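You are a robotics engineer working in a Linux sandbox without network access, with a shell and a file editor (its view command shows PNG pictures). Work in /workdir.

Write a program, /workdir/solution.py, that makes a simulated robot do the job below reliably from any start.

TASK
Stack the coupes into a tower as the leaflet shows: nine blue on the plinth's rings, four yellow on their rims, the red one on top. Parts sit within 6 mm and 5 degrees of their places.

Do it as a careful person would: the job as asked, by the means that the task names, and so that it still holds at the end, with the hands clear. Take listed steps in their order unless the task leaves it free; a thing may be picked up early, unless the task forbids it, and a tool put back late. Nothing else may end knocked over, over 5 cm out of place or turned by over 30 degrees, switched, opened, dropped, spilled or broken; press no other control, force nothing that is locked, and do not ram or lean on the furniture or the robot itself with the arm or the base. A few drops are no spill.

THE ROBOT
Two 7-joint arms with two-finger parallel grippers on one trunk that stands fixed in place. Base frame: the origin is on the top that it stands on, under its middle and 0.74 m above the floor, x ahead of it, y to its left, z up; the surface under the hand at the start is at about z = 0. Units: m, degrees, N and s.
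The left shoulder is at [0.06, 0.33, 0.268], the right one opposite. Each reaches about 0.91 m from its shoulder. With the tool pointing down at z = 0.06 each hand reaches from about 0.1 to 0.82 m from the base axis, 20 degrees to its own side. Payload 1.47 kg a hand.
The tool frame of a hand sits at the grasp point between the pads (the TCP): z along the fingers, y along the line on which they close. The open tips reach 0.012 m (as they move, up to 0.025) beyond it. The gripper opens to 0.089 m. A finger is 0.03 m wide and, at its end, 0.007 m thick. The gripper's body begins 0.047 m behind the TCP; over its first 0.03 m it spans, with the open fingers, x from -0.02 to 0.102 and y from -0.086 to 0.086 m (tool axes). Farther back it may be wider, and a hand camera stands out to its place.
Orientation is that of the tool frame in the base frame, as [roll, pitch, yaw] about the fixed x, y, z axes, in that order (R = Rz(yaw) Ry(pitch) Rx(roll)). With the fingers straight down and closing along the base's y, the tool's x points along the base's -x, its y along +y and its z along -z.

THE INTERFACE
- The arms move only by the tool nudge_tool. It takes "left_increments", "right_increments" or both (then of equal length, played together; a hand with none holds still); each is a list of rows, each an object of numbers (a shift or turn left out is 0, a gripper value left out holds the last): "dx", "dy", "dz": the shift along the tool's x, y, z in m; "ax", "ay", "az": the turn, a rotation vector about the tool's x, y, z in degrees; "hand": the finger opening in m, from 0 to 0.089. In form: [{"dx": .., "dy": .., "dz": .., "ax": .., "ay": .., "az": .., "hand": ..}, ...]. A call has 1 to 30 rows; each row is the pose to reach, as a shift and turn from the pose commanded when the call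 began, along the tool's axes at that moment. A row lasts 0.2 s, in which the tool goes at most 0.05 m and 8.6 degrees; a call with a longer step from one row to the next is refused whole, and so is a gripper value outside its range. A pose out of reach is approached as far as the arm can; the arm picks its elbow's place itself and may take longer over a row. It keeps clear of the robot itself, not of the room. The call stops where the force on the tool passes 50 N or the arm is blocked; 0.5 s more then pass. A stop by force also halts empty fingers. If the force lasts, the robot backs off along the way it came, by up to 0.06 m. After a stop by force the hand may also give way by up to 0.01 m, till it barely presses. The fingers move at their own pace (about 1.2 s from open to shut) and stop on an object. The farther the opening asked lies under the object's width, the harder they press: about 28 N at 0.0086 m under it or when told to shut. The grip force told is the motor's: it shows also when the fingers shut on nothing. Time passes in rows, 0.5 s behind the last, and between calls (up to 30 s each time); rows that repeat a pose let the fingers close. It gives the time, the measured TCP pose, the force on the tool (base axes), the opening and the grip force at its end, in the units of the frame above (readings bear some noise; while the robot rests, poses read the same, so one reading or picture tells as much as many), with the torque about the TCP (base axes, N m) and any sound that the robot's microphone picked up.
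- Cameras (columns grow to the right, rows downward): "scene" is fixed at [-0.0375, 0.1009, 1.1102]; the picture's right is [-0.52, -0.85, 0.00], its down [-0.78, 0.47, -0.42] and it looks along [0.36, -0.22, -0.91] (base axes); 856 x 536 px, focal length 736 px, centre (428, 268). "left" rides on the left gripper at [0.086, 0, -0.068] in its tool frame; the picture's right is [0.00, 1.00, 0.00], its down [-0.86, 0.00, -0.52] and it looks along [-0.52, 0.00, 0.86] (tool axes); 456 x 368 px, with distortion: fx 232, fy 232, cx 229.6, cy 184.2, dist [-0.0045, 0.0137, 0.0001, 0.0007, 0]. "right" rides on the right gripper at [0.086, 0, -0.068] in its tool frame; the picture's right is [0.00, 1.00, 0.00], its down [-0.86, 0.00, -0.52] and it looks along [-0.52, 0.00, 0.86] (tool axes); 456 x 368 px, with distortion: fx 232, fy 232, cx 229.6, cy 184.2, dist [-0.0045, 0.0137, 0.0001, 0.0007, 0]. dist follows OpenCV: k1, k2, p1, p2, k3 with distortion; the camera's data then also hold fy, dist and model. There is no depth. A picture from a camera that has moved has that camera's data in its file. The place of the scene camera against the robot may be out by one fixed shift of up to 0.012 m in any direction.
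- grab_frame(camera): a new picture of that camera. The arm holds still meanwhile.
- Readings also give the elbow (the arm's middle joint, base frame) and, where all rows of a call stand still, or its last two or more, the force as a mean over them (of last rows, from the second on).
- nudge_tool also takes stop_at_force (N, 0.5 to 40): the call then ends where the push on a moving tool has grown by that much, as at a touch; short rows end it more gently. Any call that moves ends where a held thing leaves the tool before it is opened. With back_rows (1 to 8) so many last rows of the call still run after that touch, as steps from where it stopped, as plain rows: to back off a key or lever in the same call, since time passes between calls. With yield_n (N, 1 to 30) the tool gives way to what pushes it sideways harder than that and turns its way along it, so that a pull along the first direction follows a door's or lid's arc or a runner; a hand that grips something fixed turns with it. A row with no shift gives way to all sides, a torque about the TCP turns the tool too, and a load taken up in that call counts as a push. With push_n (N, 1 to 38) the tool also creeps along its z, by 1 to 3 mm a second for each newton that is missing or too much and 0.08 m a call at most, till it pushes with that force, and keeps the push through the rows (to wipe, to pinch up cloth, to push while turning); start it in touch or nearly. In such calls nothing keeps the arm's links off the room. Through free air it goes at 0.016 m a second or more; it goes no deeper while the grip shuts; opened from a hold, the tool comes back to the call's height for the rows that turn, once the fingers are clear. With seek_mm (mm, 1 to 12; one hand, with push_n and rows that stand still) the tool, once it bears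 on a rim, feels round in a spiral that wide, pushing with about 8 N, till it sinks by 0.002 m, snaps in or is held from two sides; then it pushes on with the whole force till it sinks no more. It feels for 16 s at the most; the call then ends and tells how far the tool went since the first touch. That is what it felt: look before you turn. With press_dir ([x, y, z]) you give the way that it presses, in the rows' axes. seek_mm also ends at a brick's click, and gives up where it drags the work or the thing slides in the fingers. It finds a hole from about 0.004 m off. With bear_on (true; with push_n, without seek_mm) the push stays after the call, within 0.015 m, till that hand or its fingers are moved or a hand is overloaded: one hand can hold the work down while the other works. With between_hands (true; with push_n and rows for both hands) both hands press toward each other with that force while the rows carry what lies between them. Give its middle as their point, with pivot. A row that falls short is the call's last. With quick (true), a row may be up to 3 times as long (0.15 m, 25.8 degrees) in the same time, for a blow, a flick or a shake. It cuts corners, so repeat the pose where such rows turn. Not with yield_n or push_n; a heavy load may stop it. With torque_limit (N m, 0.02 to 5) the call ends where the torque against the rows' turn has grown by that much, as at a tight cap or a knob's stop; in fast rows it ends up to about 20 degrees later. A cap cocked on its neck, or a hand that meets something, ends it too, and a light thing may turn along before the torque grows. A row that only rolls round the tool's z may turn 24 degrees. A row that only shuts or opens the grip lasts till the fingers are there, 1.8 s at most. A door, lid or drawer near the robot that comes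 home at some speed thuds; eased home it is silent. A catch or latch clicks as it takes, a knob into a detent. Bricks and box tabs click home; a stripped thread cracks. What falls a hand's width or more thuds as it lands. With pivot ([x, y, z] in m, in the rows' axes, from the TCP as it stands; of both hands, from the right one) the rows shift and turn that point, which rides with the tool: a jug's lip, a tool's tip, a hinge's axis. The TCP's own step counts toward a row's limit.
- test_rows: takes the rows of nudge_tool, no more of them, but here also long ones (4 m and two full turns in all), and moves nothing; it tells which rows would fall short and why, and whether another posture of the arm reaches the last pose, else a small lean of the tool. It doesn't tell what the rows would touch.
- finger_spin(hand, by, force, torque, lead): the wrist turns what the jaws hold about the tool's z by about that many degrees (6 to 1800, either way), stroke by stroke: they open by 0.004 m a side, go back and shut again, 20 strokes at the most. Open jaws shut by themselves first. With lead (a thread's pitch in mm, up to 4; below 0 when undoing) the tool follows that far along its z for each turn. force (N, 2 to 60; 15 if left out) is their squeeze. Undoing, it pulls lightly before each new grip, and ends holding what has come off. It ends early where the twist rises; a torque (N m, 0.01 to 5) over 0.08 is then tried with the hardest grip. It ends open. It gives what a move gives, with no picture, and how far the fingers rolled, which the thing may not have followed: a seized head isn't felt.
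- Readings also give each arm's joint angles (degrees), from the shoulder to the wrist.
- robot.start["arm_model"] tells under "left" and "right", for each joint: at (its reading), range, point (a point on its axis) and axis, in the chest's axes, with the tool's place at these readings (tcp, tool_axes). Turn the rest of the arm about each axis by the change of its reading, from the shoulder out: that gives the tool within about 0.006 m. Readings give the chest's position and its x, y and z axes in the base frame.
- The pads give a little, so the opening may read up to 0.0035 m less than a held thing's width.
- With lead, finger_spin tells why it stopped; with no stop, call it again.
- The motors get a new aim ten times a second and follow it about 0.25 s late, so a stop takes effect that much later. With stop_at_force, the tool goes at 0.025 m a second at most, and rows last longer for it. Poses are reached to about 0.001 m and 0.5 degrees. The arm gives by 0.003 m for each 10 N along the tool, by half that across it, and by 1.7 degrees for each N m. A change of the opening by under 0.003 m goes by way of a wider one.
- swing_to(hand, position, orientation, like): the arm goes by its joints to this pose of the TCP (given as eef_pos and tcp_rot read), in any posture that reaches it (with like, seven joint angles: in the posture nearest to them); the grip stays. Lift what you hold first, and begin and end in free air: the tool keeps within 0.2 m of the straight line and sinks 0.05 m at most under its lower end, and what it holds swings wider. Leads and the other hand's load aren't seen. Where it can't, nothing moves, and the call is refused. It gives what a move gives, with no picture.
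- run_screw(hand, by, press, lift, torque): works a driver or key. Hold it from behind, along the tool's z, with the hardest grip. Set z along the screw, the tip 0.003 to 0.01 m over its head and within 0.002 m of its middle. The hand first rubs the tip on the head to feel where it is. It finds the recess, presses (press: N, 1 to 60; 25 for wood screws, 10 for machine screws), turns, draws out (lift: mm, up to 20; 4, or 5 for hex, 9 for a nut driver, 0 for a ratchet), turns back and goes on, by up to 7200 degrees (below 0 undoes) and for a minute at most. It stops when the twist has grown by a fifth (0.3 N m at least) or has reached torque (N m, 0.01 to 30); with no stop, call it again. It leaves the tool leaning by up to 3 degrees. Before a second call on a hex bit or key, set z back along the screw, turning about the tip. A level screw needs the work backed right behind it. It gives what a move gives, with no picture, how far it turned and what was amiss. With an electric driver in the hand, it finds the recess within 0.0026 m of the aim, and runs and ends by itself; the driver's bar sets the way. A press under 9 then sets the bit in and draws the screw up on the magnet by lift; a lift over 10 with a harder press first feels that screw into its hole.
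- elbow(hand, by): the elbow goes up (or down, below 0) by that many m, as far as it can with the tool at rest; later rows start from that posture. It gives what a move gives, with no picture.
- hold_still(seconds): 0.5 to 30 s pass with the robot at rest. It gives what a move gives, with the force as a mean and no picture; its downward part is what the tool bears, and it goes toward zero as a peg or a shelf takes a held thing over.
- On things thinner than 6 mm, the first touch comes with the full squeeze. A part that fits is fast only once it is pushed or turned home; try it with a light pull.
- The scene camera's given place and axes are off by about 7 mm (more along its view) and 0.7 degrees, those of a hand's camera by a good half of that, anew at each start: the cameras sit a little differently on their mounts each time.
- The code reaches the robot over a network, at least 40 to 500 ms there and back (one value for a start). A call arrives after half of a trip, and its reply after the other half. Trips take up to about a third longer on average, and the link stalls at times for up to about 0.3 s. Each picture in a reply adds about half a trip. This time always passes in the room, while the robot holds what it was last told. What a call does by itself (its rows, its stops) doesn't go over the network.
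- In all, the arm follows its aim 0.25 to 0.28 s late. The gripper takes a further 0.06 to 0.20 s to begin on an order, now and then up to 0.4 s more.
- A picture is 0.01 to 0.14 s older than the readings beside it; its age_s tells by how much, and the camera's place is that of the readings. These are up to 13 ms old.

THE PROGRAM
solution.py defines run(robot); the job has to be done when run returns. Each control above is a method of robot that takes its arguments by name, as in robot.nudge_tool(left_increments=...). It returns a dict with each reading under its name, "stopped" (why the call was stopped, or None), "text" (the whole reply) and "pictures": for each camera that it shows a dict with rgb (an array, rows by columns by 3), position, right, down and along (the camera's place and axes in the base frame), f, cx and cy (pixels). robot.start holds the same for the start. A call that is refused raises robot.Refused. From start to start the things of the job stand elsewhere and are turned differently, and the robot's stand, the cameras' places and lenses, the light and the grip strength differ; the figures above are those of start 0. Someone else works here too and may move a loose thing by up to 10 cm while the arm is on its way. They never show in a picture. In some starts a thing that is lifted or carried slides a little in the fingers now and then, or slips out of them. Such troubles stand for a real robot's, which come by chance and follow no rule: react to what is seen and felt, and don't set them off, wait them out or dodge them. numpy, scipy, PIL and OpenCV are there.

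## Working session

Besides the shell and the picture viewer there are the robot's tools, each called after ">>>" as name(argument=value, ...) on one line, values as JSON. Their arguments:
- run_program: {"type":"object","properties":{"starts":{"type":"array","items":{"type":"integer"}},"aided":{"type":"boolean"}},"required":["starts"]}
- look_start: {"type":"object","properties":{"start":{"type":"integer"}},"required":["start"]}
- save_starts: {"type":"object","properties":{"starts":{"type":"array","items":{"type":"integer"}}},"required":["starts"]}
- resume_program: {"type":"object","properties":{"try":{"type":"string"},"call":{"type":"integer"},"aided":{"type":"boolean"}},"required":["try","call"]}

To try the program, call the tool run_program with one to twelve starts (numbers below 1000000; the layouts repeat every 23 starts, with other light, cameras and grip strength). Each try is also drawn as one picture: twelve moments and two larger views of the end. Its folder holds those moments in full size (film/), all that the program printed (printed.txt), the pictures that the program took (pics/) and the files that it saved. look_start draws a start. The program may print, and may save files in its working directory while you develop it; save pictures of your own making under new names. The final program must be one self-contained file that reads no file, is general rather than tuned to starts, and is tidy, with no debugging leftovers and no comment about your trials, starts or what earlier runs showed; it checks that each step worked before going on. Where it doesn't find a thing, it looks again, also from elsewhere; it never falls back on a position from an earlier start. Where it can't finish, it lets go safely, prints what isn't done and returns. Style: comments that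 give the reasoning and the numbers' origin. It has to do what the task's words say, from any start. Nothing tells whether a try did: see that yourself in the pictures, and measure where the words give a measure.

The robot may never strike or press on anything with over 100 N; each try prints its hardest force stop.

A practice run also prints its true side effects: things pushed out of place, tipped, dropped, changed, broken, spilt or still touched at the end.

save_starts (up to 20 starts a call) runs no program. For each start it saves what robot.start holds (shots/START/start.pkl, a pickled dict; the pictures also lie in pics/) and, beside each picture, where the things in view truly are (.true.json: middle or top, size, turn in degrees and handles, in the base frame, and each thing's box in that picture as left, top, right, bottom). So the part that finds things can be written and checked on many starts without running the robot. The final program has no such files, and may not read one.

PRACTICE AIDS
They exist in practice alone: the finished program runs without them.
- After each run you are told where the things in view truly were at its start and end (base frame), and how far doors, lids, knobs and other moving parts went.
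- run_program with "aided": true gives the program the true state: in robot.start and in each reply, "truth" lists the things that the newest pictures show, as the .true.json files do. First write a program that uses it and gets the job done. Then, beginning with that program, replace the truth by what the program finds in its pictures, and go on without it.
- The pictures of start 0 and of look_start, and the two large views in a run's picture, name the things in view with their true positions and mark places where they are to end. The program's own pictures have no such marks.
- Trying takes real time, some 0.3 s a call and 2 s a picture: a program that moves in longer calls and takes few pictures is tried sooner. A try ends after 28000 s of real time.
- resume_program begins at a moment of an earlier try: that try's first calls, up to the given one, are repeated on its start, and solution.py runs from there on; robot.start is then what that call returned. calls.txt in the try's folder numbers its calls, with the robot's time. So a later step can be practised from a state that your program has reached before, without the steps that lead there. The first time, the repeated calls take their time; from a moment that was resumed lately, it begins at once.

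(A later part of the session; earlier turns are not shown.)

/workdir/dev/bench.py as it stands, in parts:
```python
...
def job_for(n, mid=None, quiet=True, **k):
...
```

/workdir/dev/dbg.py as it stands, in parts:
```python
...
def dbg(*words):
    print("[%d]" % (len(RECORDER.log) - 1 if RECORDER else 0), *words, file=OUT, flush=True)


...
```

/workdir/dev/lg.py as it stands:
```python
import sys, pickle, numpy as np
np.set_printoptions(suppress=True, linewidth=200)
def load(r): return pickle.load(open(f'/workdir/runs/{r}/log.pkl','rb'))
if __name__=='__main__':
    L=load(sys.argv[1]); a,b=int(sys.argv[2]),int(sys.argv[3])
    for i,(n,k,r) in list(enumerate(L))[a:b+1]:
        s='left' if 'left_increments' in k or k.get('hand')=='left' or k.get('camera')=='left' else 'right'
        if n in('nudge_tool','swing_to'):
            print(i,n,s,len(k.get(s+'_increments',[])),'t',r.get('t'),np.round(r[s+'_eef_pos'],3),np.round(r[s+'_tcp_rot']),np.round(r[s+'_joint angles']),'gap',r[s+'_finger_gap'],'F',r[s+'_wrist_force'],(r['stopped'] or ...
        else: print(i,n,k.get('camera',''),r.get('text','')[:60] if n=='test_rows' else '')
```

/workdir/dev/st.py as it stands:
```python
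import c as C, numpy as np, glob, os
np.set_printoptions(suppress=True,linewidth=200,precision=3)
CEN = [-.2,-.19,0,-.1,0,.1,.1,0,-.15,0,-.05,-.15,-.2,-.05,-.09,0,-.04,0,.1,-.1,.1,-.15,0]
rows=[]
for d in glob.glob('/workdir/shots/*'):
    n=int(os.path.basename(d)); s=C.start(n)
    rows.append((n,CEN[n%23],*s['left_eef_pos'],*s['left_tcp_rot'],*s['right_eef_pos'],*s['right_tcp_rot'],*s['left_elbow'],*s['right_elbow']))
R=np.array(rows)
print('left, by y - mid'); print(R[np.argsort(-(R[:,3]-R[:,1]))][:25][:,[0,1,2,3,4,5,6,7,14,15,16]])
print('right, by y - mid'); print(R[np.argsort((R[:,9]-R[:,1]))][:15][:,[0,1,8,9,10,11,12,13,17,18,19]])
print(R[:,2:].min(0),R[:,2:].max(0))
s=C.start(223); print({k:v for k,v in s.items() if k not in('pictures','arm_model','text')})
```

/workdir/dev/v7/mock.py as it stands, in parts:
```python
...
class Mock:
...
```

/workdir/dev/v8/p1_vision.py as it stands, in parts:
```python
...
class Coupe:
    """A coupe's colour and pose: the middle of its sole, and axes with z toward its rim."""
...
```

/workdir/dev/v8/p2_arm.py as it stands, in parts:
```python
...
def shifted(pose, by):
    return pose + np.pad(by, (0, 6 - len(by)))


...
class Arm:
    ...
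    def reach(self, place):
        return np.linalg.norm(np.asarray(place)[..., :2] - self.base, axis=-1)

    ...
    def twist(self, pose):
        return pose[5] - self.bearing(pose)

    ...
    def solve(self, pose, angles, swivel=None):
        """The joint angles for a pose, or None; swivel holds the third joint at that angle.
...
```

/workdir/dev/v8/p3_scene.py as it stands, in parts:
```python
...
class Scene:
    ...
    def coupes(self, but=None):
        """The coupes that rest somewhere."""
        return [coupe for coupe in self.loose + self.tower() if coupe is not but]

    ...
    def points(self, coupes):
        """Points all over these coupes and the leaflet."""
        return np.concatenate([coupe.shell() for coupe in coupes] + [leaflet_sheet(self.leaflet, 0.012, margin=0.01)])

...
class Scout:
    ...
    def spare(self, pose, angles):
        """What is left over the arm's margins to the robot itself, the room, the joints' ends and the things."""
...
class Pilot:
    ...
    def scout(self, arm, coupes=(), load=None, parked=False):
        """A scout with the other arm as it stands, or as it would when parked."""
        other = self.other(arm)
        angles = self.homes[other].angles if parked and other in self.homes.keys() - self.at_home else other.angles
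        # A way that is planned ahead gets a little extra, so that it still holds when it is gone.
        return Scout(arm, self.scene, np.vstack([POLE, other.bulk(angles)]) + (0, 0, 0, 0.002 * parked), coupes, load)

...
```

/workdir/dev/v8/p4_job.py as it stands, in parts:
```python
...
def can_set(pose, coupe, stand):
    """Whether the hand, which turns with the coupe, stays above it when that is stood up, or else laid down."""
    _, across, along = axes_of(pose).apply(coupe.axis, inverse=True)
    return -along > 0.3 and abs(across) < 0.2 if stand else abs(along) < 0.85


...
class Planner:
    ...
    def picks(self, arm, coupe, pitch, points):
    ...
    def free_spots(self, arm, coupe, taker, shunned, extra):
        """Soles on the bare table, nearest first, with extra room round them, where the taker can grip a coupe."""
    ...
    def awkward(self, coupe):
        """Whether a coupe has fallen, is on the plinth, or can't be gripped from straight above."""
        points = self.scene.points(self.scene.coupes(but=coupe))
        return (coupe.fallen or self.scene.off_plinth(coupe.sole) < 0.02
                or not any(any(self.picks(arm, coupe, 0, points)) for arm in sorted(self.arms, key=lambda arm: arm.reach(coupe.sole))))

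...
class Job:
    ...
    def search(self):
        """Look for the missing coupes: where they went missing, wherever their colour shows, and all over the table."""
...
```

>>> run_program(starts=[223,220], aided=true)

```text
start 223: the program ran to its end; ended at 54 s after 34 calls; force stops 9, the hardest at 74 N; side effects: none; picture: runs/030_start223/film.png
truly, at the start (base frame, m): slate plinth middle [0.298, -0.021, 0.006], turned -1.0 degrees; blue coupe middle [0.084, 0.128, 0.039], turned 56.0 degrees; blue coupe middle [0.393, -0.513, 0.039], turned -111.0 degrees; blue coupe middle [0.458, -0.221, 0.039], turned -46.0 degrees; blue coupe middle [0.177, 0.17, 0.039], turned -29.0 degrees; blue coupe middle [0.374, -0.347, 0.039], turned -46.0 degrees; blue coupe middle [0.228, 0.322, 0.039], turned -104.0 degrees; blue coupe middle [0.203, -0.382, 0.039], turned -167.0 degrees; blue coupe middle [0.409, 0.16, 0.039], turned -42.0 degrees; blue coupe middle [0.088, -0.164, 0.039], turned 107.0 degrees; yellow coupe middle [0.28, 0.165, 0.039], turned -52.0 degrees; yellow coupe middle [0.194, -0.186, 0.039], turned -27.0 degrees; yellow coupe middle [0.357, 0.336, 0.039], turned -117.0 degrees; yellow coupe middle [0.295, -0.248, 0.039], turned -145.0 degrees; red coupe middle [0.526, 0.228, 0.039], turned 87.0 degrees; leaflet middle [0.614, -0.035, 0.133], turned -91.0 degrees
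truly, at the end (base frame, m): slate plinth middle [0.298, -0.021, 0.006], turned -1.0 degrees; blue coupe middle [0.084, 0.128, 0.039], turned 56.0 degrees; blue coupe middle [0.393, -0.513, 0.039], turned -111.0 degrees; blue coupe middle [0.458, -0.221, 0.039], turned -46.0 degrees; blue coupe middle [0.177, 0.17, 0.039], turned -29.0 degrees; blue coupe middle [0.374, -0.347, 0.039], turned -46.0 degrees; blue coupe middle [0.228, 0.322, 0.039], turned -104.0 degrees; blue coupe middle [0.203, -0.382, 0.039], turned -167.0 degrees; blue coupe middle [0.409, 0.16, 0.039], turned -42.0 degrees; blue coupe middle [0.088, -0.164, 0.039], turned 107.0 degrees; yellow coupe middle [0.28, 0.165, 0.039], turned -52.0 degrees; yellow coupe middle [0.194, -0.186, 0.039], turned -27.0 degrees; yellow coupe middle [0.357, 0.336, 0.039], turned -117.0 degrees; yellow coupe middle [0.295, -0.248, 0.039], turned -145.0 degrees; red coupe middle [0.526, 0.228, 0.039], turned 87.0 degrees
Trouble: the left arm stopped: stopped in row 3 (left hand): the force on the tool passed its limit at 74 N (the readings are from after the stop); the commanded pose is now the measured one.
Trouble: the left arm stopped: stopped in row 3 (left hand): the force on the tool passed its limit at 60 N (the readings are from after the stop); the commanded pose is now the measured one.
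Trouble: the left arm stopped: stopped in row 3 (left hand): the force on the tool passed its limit at 57 N (the readings are from after the stop); the commanded pose is now the measured one.
Trouble: the left arm stopped: stopped in row 3 (left hand): the force on the tool passed its limit at 64 N (the readings are from after the stop); the commanded pose is now the measured one.
Trouble: the left arm stopped: stopped in row 3 (left hand): the force on the tool passed its limit at 58 N (the readings are from after the stop); the commanded pose is now the measured one.
Trouble: the left arm stopped: stopped in row 3 (left hand): the force on the tool passed its limit at 52 N (the readings are from after the stop); the commanded pose is now the measured one.
Trouble: the left arm stopped: stopped in row 3 (left hand): the force on the tool passed its limit at 52 N (the readings are from after the stop); the commanded pose is now the measured one.
Trouble: the left arm stopped: stopped in row 3 (left hand): the force on the tool passed its limit at 56 N (the readings are from after the stop); the commanded pose is now the measured one.
Not done: blue at [-1.0, -1.0], blue at [-1.0, 0.0], blue at [-1.0, 1.0], blue at [0.0, -1.0], blue at [0.0, 0.0], blue at [0.0, 1.0], blue at [1.0, -1.0], blue at [1.0, 0.0], blue at [1.0, 1.0], yellow at [-0.5, -0.5], yellow at [-0.5, 0.5], yellow at [0.5, -0.5], yellow at [0.5, 0.5], red at [0.0, 0.0].

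start 220: the program ran to its end; ended at 406 s after 216 calls; force stops 0; side effects: none; picture: runs/030_start220/film.png
truly, at the start (base frame, m): slate plinth middle [0.233, -0.078, 0.006], turned -177.0 degrees; blue coupe middle [0.012, 0.109, 0.039], turned -91.0 degrees; blue coupe middle [0.257, -0.281, 0.039], turned 53.0 degrees; blue coupe middle [0.031, -0.151, 0.039], turned 8.0 degrees; blue coupe middle [0.156, 0.153, 0.039], turned 108.0 degrees; blue coupe middle [0.295, -0.498, 0.039], turned 83.0 degrees; blue coupe middle [0.243, 0.211, 0.039], turned 79.0 degrees; blue coupe middle [0.373, -0.439, 0.039], turned -84.0 degrees; yellow coupe middle [0.419, 0.278, 0.039], turned -164.0 degrees; yellow coupe middle [0.357, -0.29, 0.039], turned 50.0 degrees; yellow coupe middle [0.394, 0.123, 0.039], turned -22.0 degrees; yellow coupe middle [0.491, -0.301, 0.039], turned -22.0 degrees; red coupe middle [0.253, 0.123, 0.039], turned -3.0 degrees; leaflet middle [0.554, -0.016, 0.133], turned -93.0 degrees
truly, at the end (base frame, m): slate plinth middle [0.233, -0.078, 0.006], turned -177.0 degrees; blue coupe middle [0.012, 0.109, 0.039], turned -91.0 degrees; blue coupe middle [0.257, -0.281, 0.039], turned 53.0 degrees; blue coupe middle [0.351, 0.22, 0.039], turned -14.0 degrees; blue coupe middle [0.329, 0.419, 0.039], turned -174.0 degrees; blue coupe middle [0.379, 0.1, 0.039], turned -160.0 degrees; blue coupe middle [0.156, 0.153, 0.039], turned 108.0 degrees; blue coupe middle [0.295, -0.498, 0.039], turned 83.0 degrees; blue coupe middle [0.231, -0.073, 0.039], turned 156.0 degrees; blue coupe middle [0.373, -0.439, 0.039], turned -84.0 degrees; yellow coupe middle [0.419, 0.278, 0.039], turned -164.0 degrees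; yellow coupe middle [0.357, -0.29, 0.039], turned 50.0 degrees; yellow coupe middle [0.321, 0.311, 0.039], turned 41.0 degrees; yellow coupe middle [0.491, -0.301, 0.039], turned -22.0 degrees; red coupe middle [0.253, 0.123, 0.039], turned -3.0 degrees
Trouble: the blue coupe slipped out.
Trouble: the blue coupe slipped out.
Trouble: the blue coupe is not where it was seen.
Not done: blue at [-1.0, -1.0], blue at [-1.0, 0.0], blue at [-1.0, 1.0], blue at [0.0, -1.0], blue at [0.0, 0.0], blue at [0.0, 1.0], blue at [1.0, -1.0], blue at [1.0, 0.0], blue at [1.0, 1.0], yellow at [-0.5, -0.5], yellow at [-0.5, 0.5], yellow at [0.5, -0.5], yellow at [0.5, 0.5], red at [0.0, 0.0].
```

>>> save_starts(starts=[1005,1028,1051,1074,1097,1120,1143,1166,1189,1212,1235,1258,1281,1304,1327,1350,1373,1396,1419,1442])

```text
shots/1005: start.pkl, pics/000_scene.true.json, pics/000_right.true.json, pics/000_left.true.json
shots/1028: start.pkl, pics/000_scene.true.json, pics/000_right.true.json, pics/000_left.true.json
shots/1051: start.pkl, pics/000_scene.true.json, pics/000_right.true.json, pics/000_left.true.json
shots/1074: start.pkl, pics/000_scene.true.json, pics/000_right.true.json, pics/000_left.true.json
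shots/1097: start.pkl, pics/000_scene.true.json, pics/000_right.true.json, pics/000_left.true.json
shots/1120: start.pkl, pics/000_scene.true.json, pics/000_right.true.json, pics/000_left.true.json
shots/1143: start.pkl, pics/000_scene.true.json, pics/000_right.true.json, pics/000_left.true.json
shots/1166: start.pkl, pics/000_scene.true.json, pics/000_right.true.json, pics/000_left.true.json
shots/1189: start.pkl, pics/000_scene.true.json, pics/000_right.true.json, pics/000_left.true.json
shots/1212: start.pkl, pics/000_scene.true.json, pics/000_right.true.json, pics/000_left.true.json
shots/1235: start.pkl, pics/000_scene.true.json, pics/000_right.true.json, pics/000_left.true.json
shots/1258: start.pkl, pics/000_scene.true.json, pics/000_right.true.json, pics/000_left.true.json
shots/1281: start.pkl, pics/000_scene.true.json, pics/000_right.true.json, pics/000_left.true.json
shots/1304: start.pkl, pics/000_scene.true.json, pics/000_right.true.json, pics/000_left.true.json
shots/1327: start.pkl, pics/000_scene.true.json, pics/000_right.true.json, pics/000_left.true.json
shots/1350: start.pkl, pics/000_scene.true.json, pics/000_right.true.json, pics/000_left.true.json
shots/1373: start.pkl, pics/000_scene.true.json, pics/000_right.true.json, pics/000_left.true.json
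shots/1396: start.pkl, pics/000_scene.true.json, pics/000_right.true.json, pics/000_left.true.json
shots/1419: start.pkl, pics/000_scene.true.json, pics/000_right.true.json, pics/000_left.true.json
shots/1442: start.pkl, pics/000_scene.true.json, pics/000_right.true.json, pics/000_left.true.json
```

```bash
cd /workdir/dev; python3 lg.py 030_start223 0 12; cat ../runs/030_start223/dbg.txt | cut -c1-200 | head -20; echo; grep -v "  no \|  new" ../runs/030_start220/dbg.txt | cut -c1-240 | head -120
```

```text
0 start  
1 test_rows  every row is in reach
2 nudge_tool right 29 t 8.3 [ 0.289 -0.522  0.361] [-180.    0.  -40.] [-21. -36. -13. 126.  -8.  89.   9.] gap 0.0699 F [-0.2, 0.3, 0.3] 
3 swing_to right 0 t 9.5 [ 0.29  -0.522  0.36 ] [-180.    0.  -40.] [ -3. -39. -24. 125. -15.  91.  18.] gap 0.0699 F [0.8, -0.5, -0.3] 
4 test_rows  every row is in reach
5 nudge_tool left 20 t 10.8 [0.19  0.598 0.269] [-179.    5.  176.] [-44. -38. -18. 142.  -7.  74. 118.] gap 0.0762 F [-0.6, 0.3, 0.2] stopped in row 3 (left hand): the force on the tool passed its limit a
6 hold_still  
7 grab_frame scene 
8 test_rows  every row is in reach
9 nudge_tool left 20 t 16.8 [0.196 0.594 0.266] [-177.   10.  175.] [-44. -39. -21. 143.  -3.  73. 115.] gap 0.0695 F [-0.5, 0.6, 1.1] stopped in row 3 (left hand): the force on the tool passed its limit a
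10 hold_still  
11 grab_frame scene 
12 test_rows  every row is in reach
[0] room: leaflet [ 0.538 -0.032 -3.   ] walls [-0.672  0.568] 0.85
[0] guesses [(array([ 0.32 , -0.02 , -0.658,  0.022]), 216), (array([ 0.297, -0.024, -0.877,  0.015]), 171), (array([0.628, 0.22 , 1.   , 0.012]), 0)]
[0] home left [  0.34   0.43   0.36 180.     0.    20.  ] [ 18.23 -39.24 -25.   125.31 -15.51  91.14  18.05]
[0] home right [  0.29  -0.52   0.36 180.     0.   -40.  ] [ -1.77 -39.25 -25.   125.32 -15.52  91.14  18.05]
[5] TROUBLE the left arm stopped: stopped in row 3 (left hand): the force on the tool passed its limit at 74 N (the readings are from after the stop); the commanded pose is now the measured one [  0.1
[7] guesses [(array([ 0.32 , -0.02 , -0.659,  0.022]), 216)]
[7] home left [  0.34   0.43   0.36 180.     0.    20.  ] [ 18.23 -39.24 -25.   125.31 -15.51  91.14  18.05]
[7] home right [  0.29  -0.52   0.36 180.     0.   -40.  ] [ -1.77 -39.25 -25.   125.32 -15.52  91.14  18.05]
[9] TROUBLE the left arm stopped: stopped in row 3 (left hand): the force on the tool passed its limit at 60 N (the readings are from after the stop); the commanded pose is now the measured one [  0.1
[11] guesses [(array([ 0.32 , -0.02 , -0.659,  0.022]), 216)]
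[11] home left [  0.34   0.43   0.36 180.     0.    20.  ] [ 18.23 -39.24 -25.   125.31 -15.51  91.14  18.05]
[11] home right [  0.29  -0.52   0.36 180.     0.   -40.  ] [ -1.77 -39.25 -25.   125.32 -15.52  91.14  18.05]
[13] TROUBLE the left arm stopped: stopped in row 3 (left hand): the force on the tool passed its limit at 57 N (the readings are from after the stop); the commanded pose is now the measured one [  0.
[15] guesses [(array([ 0.32 , -0.02 , -0.658,  0.022]), 216)]
[15] home left [  0.34   0.43   0.36 180.     0.    20.  ] [ 18.23 -39.24 -25.   125.31 -15.51  91.14  18.05]
[15] home right [  0.29  -0.52   0.36 180.     0.   -40.  ] [ -1.77 -39.25 -25.   125.32 -15.52  91.14  18.05]
[17] TROUBLE the left arm stopped: stopped in row 3 (left hand): the force on the tool passed its limit at 64 N (the readings are from after the stop); the commanded pose is now the measured one [  0.
[19] guesses [(array([ 0.32 , -0.02 , -0.658,  0.022]), 216)]
[19] home left [  0.34   0.43   0.36 180.     0.    20.  ] [ 18.23 -39.24 -25.   125.31 -15.51  91.14  18.05]
[19] home right [  0.29  -0.52   0.36 180.     0.   -40.  ] [ -1.77 -39.25 -25.   125.32 -15.52  91.14  18.05]

[0] room: leaflet [ 0.45  -0.012 -3.   ] walls [-0.672  0.568] 0.74
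[0] guesses [(array([ 0.228, -0.078,  2.596,  0.011]), 216), (array([ 0.29 , -0.075,  2.527,  0.014]), 69), (array([ -0.126,   0.078, -35.   ,   0.012]), 0)]
[0] home left [  0.34   0.43   0.36 180.     0.    20.  ] [ 18.2  -39.23 -25.   125.31 -15.51  91.14  18.02]
[0] home right [  0.32  -0.48   0.36 180.     0.   -30.  ] [  8.25 -39.25 -25.   125.32 -15.51  91.14  18.07]
[13] cal left 216 [ 0.2284 -0.0785  2.5486  0.0124]
[13] cal left 194 [ 0.2328 -0.0829  2.5523  0.0129]
[13] cal left 209 [ 0.2364 -0.0775  2.5294  0.0138]
[13] room: leaflet [ 0.45  -0.012 -3.   ] walls [-0.672  0.568] 0.74
[13] home left [  0.34   0.43   0.36 180.     0.    20.  ] [ 18.2  -39.23 -25.   125.31 -15.51  91.14  18.02]
[13] home right [  0.32  -0.48   0.36 180.     0.   -30.  ] [  8.25 -39.25 -25.   125.32 -15.51  91.14  18.07]
[24] cal right 208 [ 0.2343 -0.0807  2.3492  0.0194]
[24] cal right 208 [ 0.235  -0.0749  2.4144  0.0191]
[24] cal right 212 [ 0.2289 -0.0758  2.4452  0.0187]
[24] room: leaflet [ 0.458 -0.012 -6.   ] walls [-0.672  0.568] 0.74
[30] cal scene 216 [ 0.2281 -0.0783  2.5959  0.0115]
[30] cal left 186 [ 0.2335 -0.078   2.7     0.0098]
[30] cal right 170 [ 0.238  -0.0784  2.4852  0.0154]
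[30] room: leaflet [ 0.45  -0.012 -3.   ] walls [-0.672  0.568] 0.92
[30] room: leaflet [ 0.458 -0.012 -3.   ] walls [-0.668  0.572] 0.92
[30] home left [  0.34   0.43   0.36 180.     0.    20.  ] [ 18.2  -39.23 -25.   125.31 -15.51  91.14  18.02]
[30] home right [  0.29  -0.52   0.36 180.     0.   -40.  ] [ -1.75 -39.25 -25.   125.32 -15.51  91.14  18.07]
[30] front [1. 1.] [46.8 26.7 13.6 13.4] 
 [[0.2 0.9 0.9 0.9 0.9 0.9 0.9 0.9 0.9 0.3 0.9 0.9 0.9 0.3]
 [1.2 1.1 0.9 1.3 0.9 0.9 0.9 0.9 0.9 0.2 0.9 0.9 0.9 0.2]]
[30] plinth at [ 0.2323 -0.0783  2.7492  0.012 ], rings fit to 0.27 mm; leaflet at [ 0.458 -0.012 -3.   ]; middle -0.048 {'left': [-3.2, 4.2, 2.8, -0.2, -0.4, -0.0], 'right': [-0.8, -1.5, 7.3, 0.2, -0.2, 0.4], 'scene': [-0.3, -1.0, 0.7, -0.
[31]   hint [0.01 0.11] ['blue']
[37] searched; missing [] 14
[45] pick right blue [ 0.2089 -0.3937  0.    ] moved [-0.2 -0.3  0. ] gap 0.0552 22.8 twist 15 pitch 20.0
[47] TROUBLE the blue coupe slipped out [  0.318   0.148   0.184 180.4    20.    139.6  ] 
[50]   hint [0.319 0.148] ['blue']
[58]   stray fits [(np.float64(0.84), array([0.376, 0.082, 0.028]), 93)]
[58]   stray blue [0.3861 0.0638 0.0293] 93 118
[58] searched; missing [] 14
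[67] pick right blue [ 0.0314 -0.1508  0.    ] moved [ 3.6 -1.8  0. ] gap 0.0542 23.2 twist 74 pitch 20.0
[71]   held [-0.2  0.9  2.4] tilt 0.9 0.92 gap 0.0542
[74]   down True [1.6 0.6 2.1]
[77] None: off by [ 1.9 -0.   0. ] mm 0.93 right 145.4 [0.35 0.22 0.  ]
[86] pick left yellow [0.3965 0.127  0.    ] moved [0.2 0.6 0. ] gap 0.056 22.6 twist -74 pitch 0.0
[90]   held [-0.5 -0.7  3.3] tilt 1.0 0.96 gap 0.056
[93]   down True [0.6 0.1 3.2]
[96] None: off by [-0.2  0.2  0. ] mm 0.93 left 182.1 [0.32 0.31 0.  ]
[101] pick left blue [0.2421 0.2104 0.    ] moved [ 0.1 -0.1  0. ] gap 0.0553 23.0 twist -15 pitch 0.0
[106] TROUBLE the blue coupe slipped out [  0.19   -0.125   0.187 180.02   -0.04   47.699] 
[109]   hint [ 0.19  -0.125] ['blue']
[120]   stray fits [(np.float64(2.19), array([ 0.234, -0.05 ,  0.04 ]), 85), (np.float64(2.18), array([ 0.234, -0.05 ,  0.04 ]), 85), (np.float64(2.17), array([ 0.234, -0.05 ,  0.04 ]), 85), (np.float64(2.19), array([ 0.234, -0.05 ,  0.04 ]
[120]   stray blue [ 0.2224 -0.068   0.0386] 85 58
[120] searched; missing [] 14
[120] IMPASSE 1 [('blue', array([0.328, 0.418, 0.   ]), 0), ('blue', array([ 0.294, -0.498,  0.   ]), 0), ('blue', array([ 0.373, -0.439,  0.   ]), 0), ('yellow', array([ 0.49, -0.3 ,  0.  ]), 0), ('blue', array([0.404, 0.029, 0.031]), 93),
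[126] TROUBLE the blue coupe is not where it was seen [   0.399    0.063    0.136  179.96     0.    -151.875] 
[128]   hint [0.386 0.064] ['blue']
[134]   stray fits [(np.float64(1.39), array([0.357, 0.07 , 0.027]), 88), (np.float64(1.42), array([0.357, 0.07 , 0.027]), 88), (np.float64(1.39), array([0.357, 0.07 , 0.027]), 88)]
[134]   stray blue [0.367  0.0519 0.026 ] 88 119
[134] searched; missing [] 14
[142] pick right blue [0.3865 0.0178 0.0248] moved [0.9 0.1 0. ] gap 0.0556 23.0 twist 64 pitch 20.0
[146]   held [ 0.7 -0.9 -2.9] tilt 0.8 0.53 gap 0.0552
[149]   down True [ 0.  -0.8 -1.7]
[152] None: off by [-0.6 -0.8  0. ] mm 0.97 right 283.8 [0.38 0.1  0.  ]
[152] IMPASSE 2 [('blue', array([0.328, 0.418, 0.   ]), 0), ('blue', array([ 0.294, -0.498,  0.   ]), 0), ('blue', array([ 0.373, -0.439,  0.   ]), 0), ('yellow', array([ 0.49, -0.3 ,  0.  ]), 0), ('blue', array([0.01 , 0.109, 0.   ]), 0), 
[165] ROLLED right [ 0.222 -0.068  0.039] [ 0.037 -0.024]
[166]   hint [ 0.222 -0.068] ['blue']
[172]   stray fits [(np.float64(2.3), array([ 0.215, -0.041,  0.04 ]), 85), (np.float64(2.31), array([ 0.215, -0.041,  0.04 ]), 85), (np.float64(2.35), array([ 0.215, -0.041,  0.04 ]), 85), (np.float64(2.33), array([ 0.215, -0.041,  0.04 ])
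[172]   stray blue [ 0.2054 -0.0599  0.0381] 85 62
[172] searched; missing [] 14
[172] IMPASSE 3 [('blue', array([0.328, 0.418, 0.   ]), 0), ('blue', array([ 0.294, -0.498,  0.   ]), 0), ('blue', array([ 0.373, -0.439,  0.   ]), 0), ('yellow', array([ 0.49, -0.3 ,  0.  ]), 0), ('blue', array([0.01 , 0.109, 0.   ]), 0), 
[179] ROLLED right [ 0.205 -0.06   0.038] [ 0.039 -0.02 ]
[180]   hint [ 0.205 -0.06 ] ['blue']
[186]   stray fits [(np.float64(2.41), array([ 0.236, -0.052,  0.04 ]), 85), (np.float64(1.85), array([ 0.236, -0.052,  0.039]), 86), (np.float64(2.42), array([ 0.236, -0.052,  0.04 ]), 85), (np.float64(2.41), array([ 0.236, -0.052,  0.04 ]
[186]   stray blue [ 0.2269 -0.0708  0.0384] 85 63
[186] searched; missing [] 14
[186] IMPASSE 4 [('blue', array([0.328, 0.418, 0.   ]), 0), ('blue', array([ 0.294, -0.498,  0.   ]), 0), ('blue', array([ 0.373, -0.439,  0.   ]), 0), ('yellow', array([ 0.49, -0.3 ,  0.  ]), 0), ('blue', array([0.01 , 0.109, 0.   ]), 0), 
[193] ROLLED right [ 0.227 -0.071  0.038] [ 0.039 -0.02 ]
[194]   hint [ 0.227 -0.071] ['blue']
[200]   stray fits [(np.float64(2.37), array([ 0.262, -0.066,  0.041]), 85), (np.float64(2.0), array([ 0.261, -0.066,  0.041]), 85), (np.float64(2.36), array([ 0.261, -0.066,  0.041]), 85), (np.float64(2.36), array([ 0.261, -0.066,  0.041])
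[200]   stray blue [ 0.2516 -0.0842  0.0389] 85 62
[200] searched; missing [] 14
[200] IMPASSE 5 [('blue', array([0.328, 0.418, 0.   ]), 0), ('blue', array([ 0.294, -0.498,  0.   ]), 0), ('blue', array([ 0.373, -0.439,  0.   ]), 0), ('yellow', array([ 0.49, -0.3 ,  0.  ]), 0), ('blue', array([0.01 , 0.109, 0.   ]), 0), 
[207] ROLLED right [ 0.252 -0.084  0.039] [-0.039  0.021]
[208]   hint [ 0.252 -0.084] ['blue']
[214]   stray fits [(np.float64(2.21), array([ 0.24 , -0.054,  0.041]), 85), (np.float64(2.16), array([ 0.24 , -0.054,  0.04 ]), 85), (np.float64(2.18), array([ 0.24 , -0.054,  0.041]), 85), (np.float64(2.18), array([ 0.24 , -0.054,  0.041]
[214]   stray blue [ 0.2304 -0.0728  0.0388] 85 62
[214] searched; missing [] 14
[214] IMPASSE 6 [('blue', array([0.328, 0.418, 0.   ]), 0), ('blue', array([ 0.294, -0.498,  0.   ]), 0), ('blue', array([ 0.373, -0.439,  0.   ]), 0), ('yellow', array([ 0.49, -0.3 ,  0.  ]), 0), ('blue', array([0.01 , 0.109, 0.   ]), 0), 
```

View /workdir/runs/030_start220/film.png

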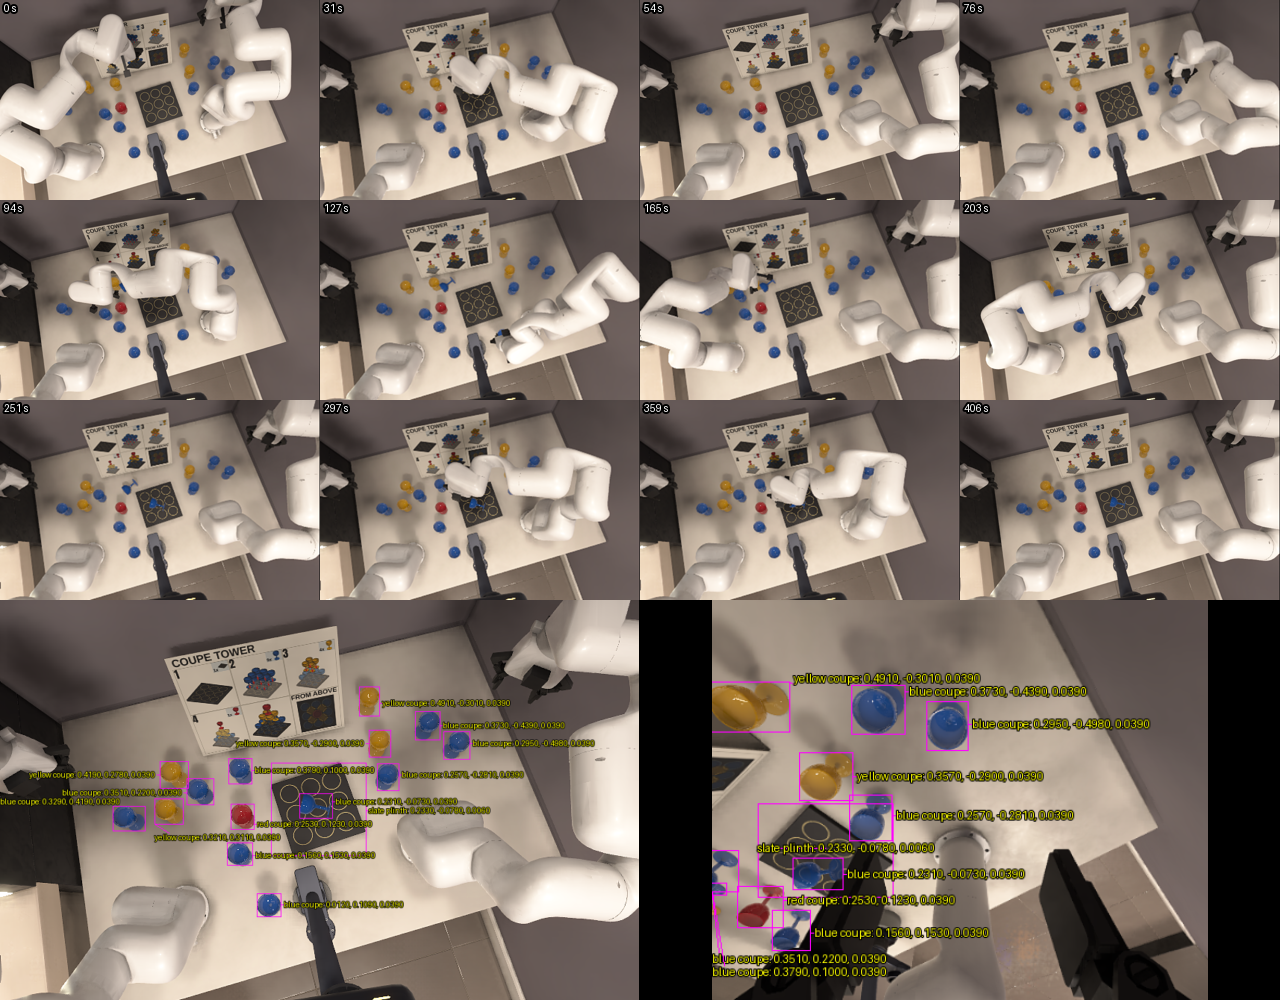

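```bash
cd /workdir/dev; grep -E "^\[(152|172)\]" ../runs/030_start220/dbg.txt | cut -c1-1200 | head -20; cat > r220.py <<'EOF'
import re, numpy as np, bench as B, time
from numpy import array
S=B.S
from scipy.spatial.transform import Rotation as Rot
j,m=B.job_for(13,quiet=False); sc=j.scene
line=[l for l in open('/workdir/runs/030_start220/dbg.txt') if 'IMPASSE 3' in l][0]
L=eval(re.search(r'IMPASSE \d (\[.*\)\]) \[',line).group(1))
sc.loose=[S.Coupe(c,p,Rot.from_euler('yz',[t,62],degrees=True)) for c,p,t in L]
sc.leaflet=np.array([0.458,-0.012,-3]); sc.walls=np.array([-0.668,0.572])
k=[c for c in sc.loose if c.fallen][0]; P=j.planner
aw=[c for c in sc.loose if P.awkward(c)]; print('awkward',[c.sole.round(3) for c in aw])
pts=sc.points(sc.coupes(but=k))
for a in j.arms:
    print(a.side,'picks',[(p,round(a.twist(q))) for p in S.PITCHES for _,q in P.picks(a,k,p,pts) if S.can_set(q,k,True)])
    for t in j.arms:
        print('  spots',t.side,[s[:2].round(2).tolist() for s in P.free_spots(a,k,t,[c.sole for c in aw if c is not k],0)], len(list(P.free_spots(a,k,t,[],0))))
EOF
python3 r220.py
```

```text
[152] None: off by [-0.6 -0.8  0. ] mm 0.97 right 283.8 [0.38 0.1  0.  ]
[152] IMPASSE 2 [('blue', array([0.328, 0.418, 0.   ]), 0), ('blue', array([ 0.294, -0.498,  0.   ]), 0), ('blue', array([ 0.373, -0.439,  0.   ]), 0), ('yellow', array([ 0.49, -0.3 ,  0.  ]), 0), ('blue', array([0.01 , 0.109, 0.   ]), 0), ('yellow', array([ 0.357, -0.288,  0.   ]), 0), ('blue', array([ 0.202, -0.101,  0.035]), 85), ('blue', array([0.155, 0.154, 0.   ]), 0), ('yellow', array([0.32 , 0.311, 0.   ]), 0), ('blue', array([ 0.258, -0.28 ,  0.   ]), 0), ('blue', array([0.352, 0.22 , 0.   ]), 0), ('yellow', array([0.419, 0.278, 0.   ]), 0), ('red', array([0.253, 0.122, 0.   ]), 0), ('blue', array([0.379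, 0.099, 0.   ]), 0)] ['blue at [-1.0, -1.0]'] []
[172]   stray fits [(np.float64(2.3), array([ 0.215, -0.041,  0.04 ]), 85), (np.float64(2.31), array([ 0.215, -0.041,  0.04 ]), 85), (np.float64(2.35), array([ 0.215, -0.041,  0.04 ]), 85), (np.float64(2.33), array([ 0.215, -0.041,  0.04 ]), 85), (np.float64(2.3), array([ 0.215, -0.041,  0.04 ]), 85), (np.float64(2.33), array([ 0.215, -0.041,  0.04 ]), 85), (np.float64(2.35), array([ 0.215, -0.041,  0.04 ]), 85), (np.float64(2.32), array([ 0.215, -0.041,  0.04 ]), 85)]
[172]   stray blue [ 0.2054 -0.0599  0.0381] 85 62
[172] searched; missing [] 14
[172] IMPASSE 3 [('blue', array([0.328, 0.418, 0.   ]), 0), ('blue', array([ 0.294, -0.498,  0.   ]), 0), ('blue', array([ 0.373, -0.439,  0.   ]), 0), ('yellow', array([ 0.49, -0.3 ,  0.  ]), 0), ('blue', array([0.01 , 0.109, 0.   ]), 0), ('yellow', array([ 0.357, -0.288,  0.   ]), 0), ('yellow', array([0.32 , 0.311, 0.   ]), 0), ('blue', array([0.352, 0.22 , 0.   ]), 0), ('yellow', array([0.419, 0.278, 0.   ]), 0), ('blue', array([0.155, 0.154, 0.   ]), 0), ('blue', array([0.379, 0.101, 0.   ]), 0), ('blue', array([ 0.257, -0.28 ,  0.   ]), 0), ('red', array([0.253, 0.123, 0.   ]), 0), ('blue', array([ 0.187, -0.094,  0.035]), 85)] ['blue at [-1.0, -1.0]'] []
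[0] home left [  0.34   0.43   0.36 180.     0.    20.  ] [ 18.24 -39.21 -25.   125.25 -15.5   91.18  18.05]
[0] home right [  0.29  -0.52   0.36 180.     0.   -40.  ] [ -1.72 -39.24 -25.   125.28 -15.52  91.19  18.08]
[0] front [1. 1.] [46.8 26.7 13.5 13.4] 
 [[0.2 0.9 0.9 0.9 0.9 0.9 0.9 0.9 0.9 0.2 0.9 0.9 0.9 0.2]
 [1.2 1.1 0.9 1.3 0.9 0.9 0.9 0.9 0.9 0.2 0.9 0.9 0.9 0.2]]
awkward [array([ 0.187, -0.094,  0.035])]
left picks [(20, 128), (-20, -51), (-32, -51), (-44, -51)]
  spots left [] 0
  spots right [] 0
right picks [(20, 0)]
  spots left [] 0
  spots right [] 0
```

```bash
cd /workdir/dev; python3 st.py | head -14; for f in /tmp/cov_0.txt /tmp/cov_4.txt; do awk -F'|' '{print $2 "|" $3}' $f | sed -E 's/ [lr] -?[0-9]+//g' | sort | uniq -c; done; grep -h "| None | " /tmp/cov_0.txt /tmp/cov_4.txt | grep -E "\] -?[0-9]+ \| None" | sort -k3 | cut -c6-
```

```text
left, by y - mid
[[ 223.      -0.04     0.171    0.602    0.271  180.       0.     180.      -0.052    0.236    0.53 ]
 [1051.      -0.04     0.171    0.602    0.267  180.       0.     180.      -0.018    0.222    0.533]
 [ 305.       0.1      0.429    0.499    0.278 -180.       0.     180.       0.054    0.293    0.565]
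 [ 327.       0.1      0.436    0.494    0.252  180.       0.    -180.       0.059    0.306    0.567]
 [1212.      -0.04     0.467    0.339    0.27   180.       0.    -180.       0.062    0.472    0.53 ]
 [ 365.       0.1      0.427    0.477    0.242 -180.       0.    -180.       0.077    0.252    0.553]
 [ 373.       0.1      0.457    0.466    0.288 -180.       0.     180.       0.073    0.277    0.562]
 [ 388.       0.1      0.446    0.46     0.242 -180.       0.    -180.       0.051    0.318    0.565]
 [  51.       0.1      0.436    0.452    0.26  -180.       0.    -180.       0.042    0.29     0.564]
 [  28.       0.1      0.456    0.45     0.267 -180.       0.    -180.       0.051    0.319    0.568]
 [  52.       0.1      0.426    0.448    0.32  -180.       0.     180.       0.031    0.281    0.562]
 [  20.       0.1      0.396    0.443    0.337  180.       0.     180.       0.013    0.261    0.554]
 [  29.       0.1      0.465    0.442    0.289 -180.       0.    -180.       0.077    0.271    0.558]
     19  None | None 
      2  None | lay 
      1  None | roll 
     59  lay | None 
      3  roll | None 
     66  stand | None 
     25  None | None 
      4  None | lay 
     53  lay | None 
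      4  roll | None 
     64  stand | None 
0 [-0.007, -0.257] -153 | None | None | 28s
4 [-0.007, 0.253] -34 | None | None | 2s
4 [-0.011, 0.259] 124 | None | None | 2s
4 [-0.012, -0.193] -70 | None | None | 10s
0 [-0.016, 0.192] 66 | None | None | 4s
4 [-0.02, 0.11] -50 | None | None | 5s
4 [-0.021, -0.189] 101 | None | lay l 0 | 3s
4 [-0.022, 0.25] 52 | None | None | 22s
4 [-0.027, -0.133] -53 | None | None | 16s
0 [-0.027, -0.178] -78 | None | lay l 0 | 27s
4 [-0.027, 0.12] 90 | None | None | 10s
4 [-0.03, -0.277] 73 | None | None | 7s
0 [-0.032, 0.245] 92 | None | None | 8s
0 [-0.035, -0.112] -88 | None | roll | 10s
0 [-0.04, -0.269] -104 | None | None | 2s
4 [-0.042, -0.126] -64 | None | None | 17s
4 [-0.045, -0.066] -48 | None | None | 2s
4 [-0.047, 0.125] 97 | None | None | 13s
4 [-0.053, -0.107] 100 | None | None | 7s
4 [-0.053, -0.271] 57 | None | None | 4s
4 [-0.054, -0.299] -118 | None | None | 16s
4 [-0.056, 0.244] -95 | None | None | 30s
4 [-0.059, 0.244] 62 | None | None | 40s
0 [0.001, -0.088] 16 | None | None | 5s
4 [0.001, -0.167] 110 | None | None | 17s
4 [0.001, 0.231] 65 | None | None | 19s
4 [0.003, -0.145] 95 | None | None | 19s
0 [0.004, 0.167] -80 | None | None | 2s
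0 [0.014, 0.161] -104 | None | None | 2s
4 [0.014, 0.25] -36 | None | None | 2s
4 [0.015, -0.12] 35 | None | None | 22s
0 [0.02, -0.13] 117 | None | lay l 0 | 7s
0 [0.026, 0.17] -90 | None | None | 2s
4 [0.036, -0.127] 69 | None | lay l 0 | 7s
0 [0.048, 0.085] -43 | None | None | 6s
4 [0.049, 0.094] -102 | None | lay r 20 | 5s
0 [0.051, -0.104] 78 | None | None | 9s
4 [0.051, 0.205] 69 | None | None | 9s
0 [0.056, 0.175] 38 | None | None | 32s
4 [0.057, -0.188] -55 | None | None | 19s
4 [0.063, -0.228] -17 | None | None | 2s
0 [0.064, 0.112] -61 | None | None | 9s
0 [0.068, -0.226] 168 | None | None | 5s
0 [0.073, 0.048] 113 | None | None | 4s
0 [0.076, -0.22] -35 | None | None | 5s
0 [0.082, 0.18] 51 | None | None | 21s
0 [0.093, 0.007] 91 | None | None | 21s
0 [0.103, -0.002] -106 | None | None | 5s
4 [0.111, 0.204] -119 | None | lay r -20 | 53s
4 [0.148, -0.242] 158 | None | None | 3s
0 [0.194, 0.263] -172 | None | None | 70s
```

```bash
cd /workdir/dev; cat >> st.py <<'EOF'
print('layout mid n | left y-mid min max | elbow y-mid max | right y-mid min max')
for L in range(23):
    r=R[R[:,0]%23==L]; print(L,CEN[L],len(r),(r[:,3]-r[:,1]).min().round(2),(r[:,3]-r[:,1]).max().round(2),'|',(r[:,15]-r[:,1]).max().round(2),'|',(r[:,9]-r[:,1]).min().round(2),(r[:,9]-r[:,1]).max().round(2),(r[:,18]-r[:,1]).min().round(2))
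EOF
python3 st.py | tail -24
cat > t223.py <<'EOF'
import mock as M, numpy as np
S=M.S; S.OUT=None
m=M.Mock(223); j=S.Job(m); a=j.arms[0]; sc=j.scene; sc.leaflet=np.array([0.538,-0.032,-3]); sc.walls=np.array([-0.672,0.568])
s=j.pilot.scout(a); q=a.angles
for dy in np.arange(0,0.25,0.02):
    p=S.shifted(a.pose,(0,-dy)); q=a.solve(p,q); print(p.round(3),a.reach(p).round(3),q.round(0),s.spare(p,q).round(3))
EOF
python3 t223.py
```

```text
layout mid n | left y-mid min max | elbow y-mid max | right y-mid min max
0 -0.2 7 0.18 0.25 | 0.49 | -0.49 -0.11 -0.3
1 -0.19 8 0.14 0.19 | 0.47 | -0.54 -0.31 -0.12
2 0 8 0.14 0.22 | 0.44 | -0.21 -0.13 -0.47
3 -0.1 8 0.13 0.17 | 0.43 | -0.28 -0.15 -0.43
4 0 8 0.12 0.22 | 0.47 | -0.21 -0.12 -0.47
5 0.1 8 0.23 0.39 | 0.43 | -0.18 -0.08 -0.42
6 0.1 8 0.25 0.4 | 0.19 | -0.11 -0.06 -0.38
7 0 8 0.11 0.19 | 0.43 | -0.25 -0.17 -0.51
8 -0.15 8 0.1 0.13 | 0.44 | -0.56 -0.34 -0.16
9 0 7 0.11 0.17 | 0.43 | -0.24 -0.15 -0.49
10 -0.05 7 0.11 0.16 | 0.41 | -0.29 -0.19 -0.47
11 -0.15 7 0.06 0.1 | 0.42 | -0.56 -0.24 -0.15
12 -0.2 7 0.14 0.19 | 0.47 | -0.5 -0.22 -0.11
13 -0.05 7 0.04 0.11 | 0.37 | -0.4 -0.25 -0.49
14 -0.09 7 0.02 0.09 | 0.37 | -0.53 -0.24 -0.42
15 0 7 0.08 0.17 | 0.41 | -0.26 -0.19 -0.51
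16 -0.04 28 0.21 0.64 | 0.58 | -0.11 -0.03 -0.37
17 0 6 0.24 0.33 | 0.53 | -0.14 -0.07 -0.39
18 0.1 6 0.1 0.17 | 0.38 | -0.26 -0.22 -0.52
19 -0.1 6 0.25 0.34 | 0.54 | -0.11 -0.02 -0.37
20 0.1 6 0.21 0.38 | 0.4 | -0.15 -0.09 -0.42
21 -0.15 6 0.07 0.12 | 0.44 | -0.56 -0.56 -0.16
22 0 6 0.21 0.28 | 0.46 | -0.15 -0.12 -0.4
[0] room: leaflet [ 0.51 -0.04  3.  ] walls [-0.664  0.576] 0.86
[  0.171   0.602   0.271 180.      0.    180.   ] 0.294 [-47. -38. -16. 142. -10.  76. 123.] [ 0.047 -0.111  0.07   0.111  0.44 ]
[  0.171   0.582   0.271 180.      0.    180.   ] 0.275 [-47. -42. -15. 144. -10.  77. 124.] [ 0.047 -0.091  0.065  0.115  0.44 ]
[  0.171   0.562   0.271 180.      0.    180.   ] 0.257 [-47. -46. -13. 147. -10.  79. 126.] [ 0.047 -0.071  0.061  0.118  0.44 ]
[  0.171   0.542   0.271 180.      0.    180.   ] 0.239 [-47. -50. -11. 149.  -9.  81. 127.] [ 0.047 -0.051  0.056  0.122  0.44 ]
[  0.171   0.522   0.271 180.      0.    180.   ] 0.222 [-47. -54.  -9. 151.  -7.  83. 129.] [ 0.042 -0.031  0.053  0.126  0.44 ]
[  0.171   0.502   0.271 180.      0.    180.   ] 0.205 [-46. -58.  -7. 152.  -6.  86. 130.] [ 0.03  -0.011  0.049  0.13   0.44 ]
[  0.171   0.482   0.271 180.      0.    180.   ] 0.188 [-46. -62.  -5. 154.  -4.  88. 132.] [0.023 0.009 0.046 0.134 0.441]
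[  0.171   0.462   0.271 180.      0.    180.   ] 0.172 [-45. -66.  -3. 155.  -3.  91. 134.] [0.018 0.029 0.044 0.138 0.441]
[  0.171   0.442   0.271 180.      0.    180.   ] 0.158 [-44. -69.  -1. 156.  -1.  93. 135.] [0.016 0.049 0.042 0.143 0.442]
[  0.171   0.422   0.271 180.      0.    180.   ] 0.144 [-43. -73.   2. 157.   2.  96. 137.] [0.017 0.069 0.04  0.14  0.442]
[  0.171   0.402   0.271 180.      0.    180.   ] 0.132 [-42. -76.   4. 157.   4.  99. 139.] [0.002 0.089 0.039 0.135 0.443]
[  0.171   0.382   0.271 180.      0.    180.   ] 0.123 [-41. -79.   7. 158.   7. 101. 141.] [-0.009  0.109  0.039  0.13   0.444]
[  0.171   0.362   0.271 180.      0.    180.   ] 0.116 [-40. -82.  10. 158.  10. 104. 144.] [-0.016  0.129  0.039  0.125  0.445]
```

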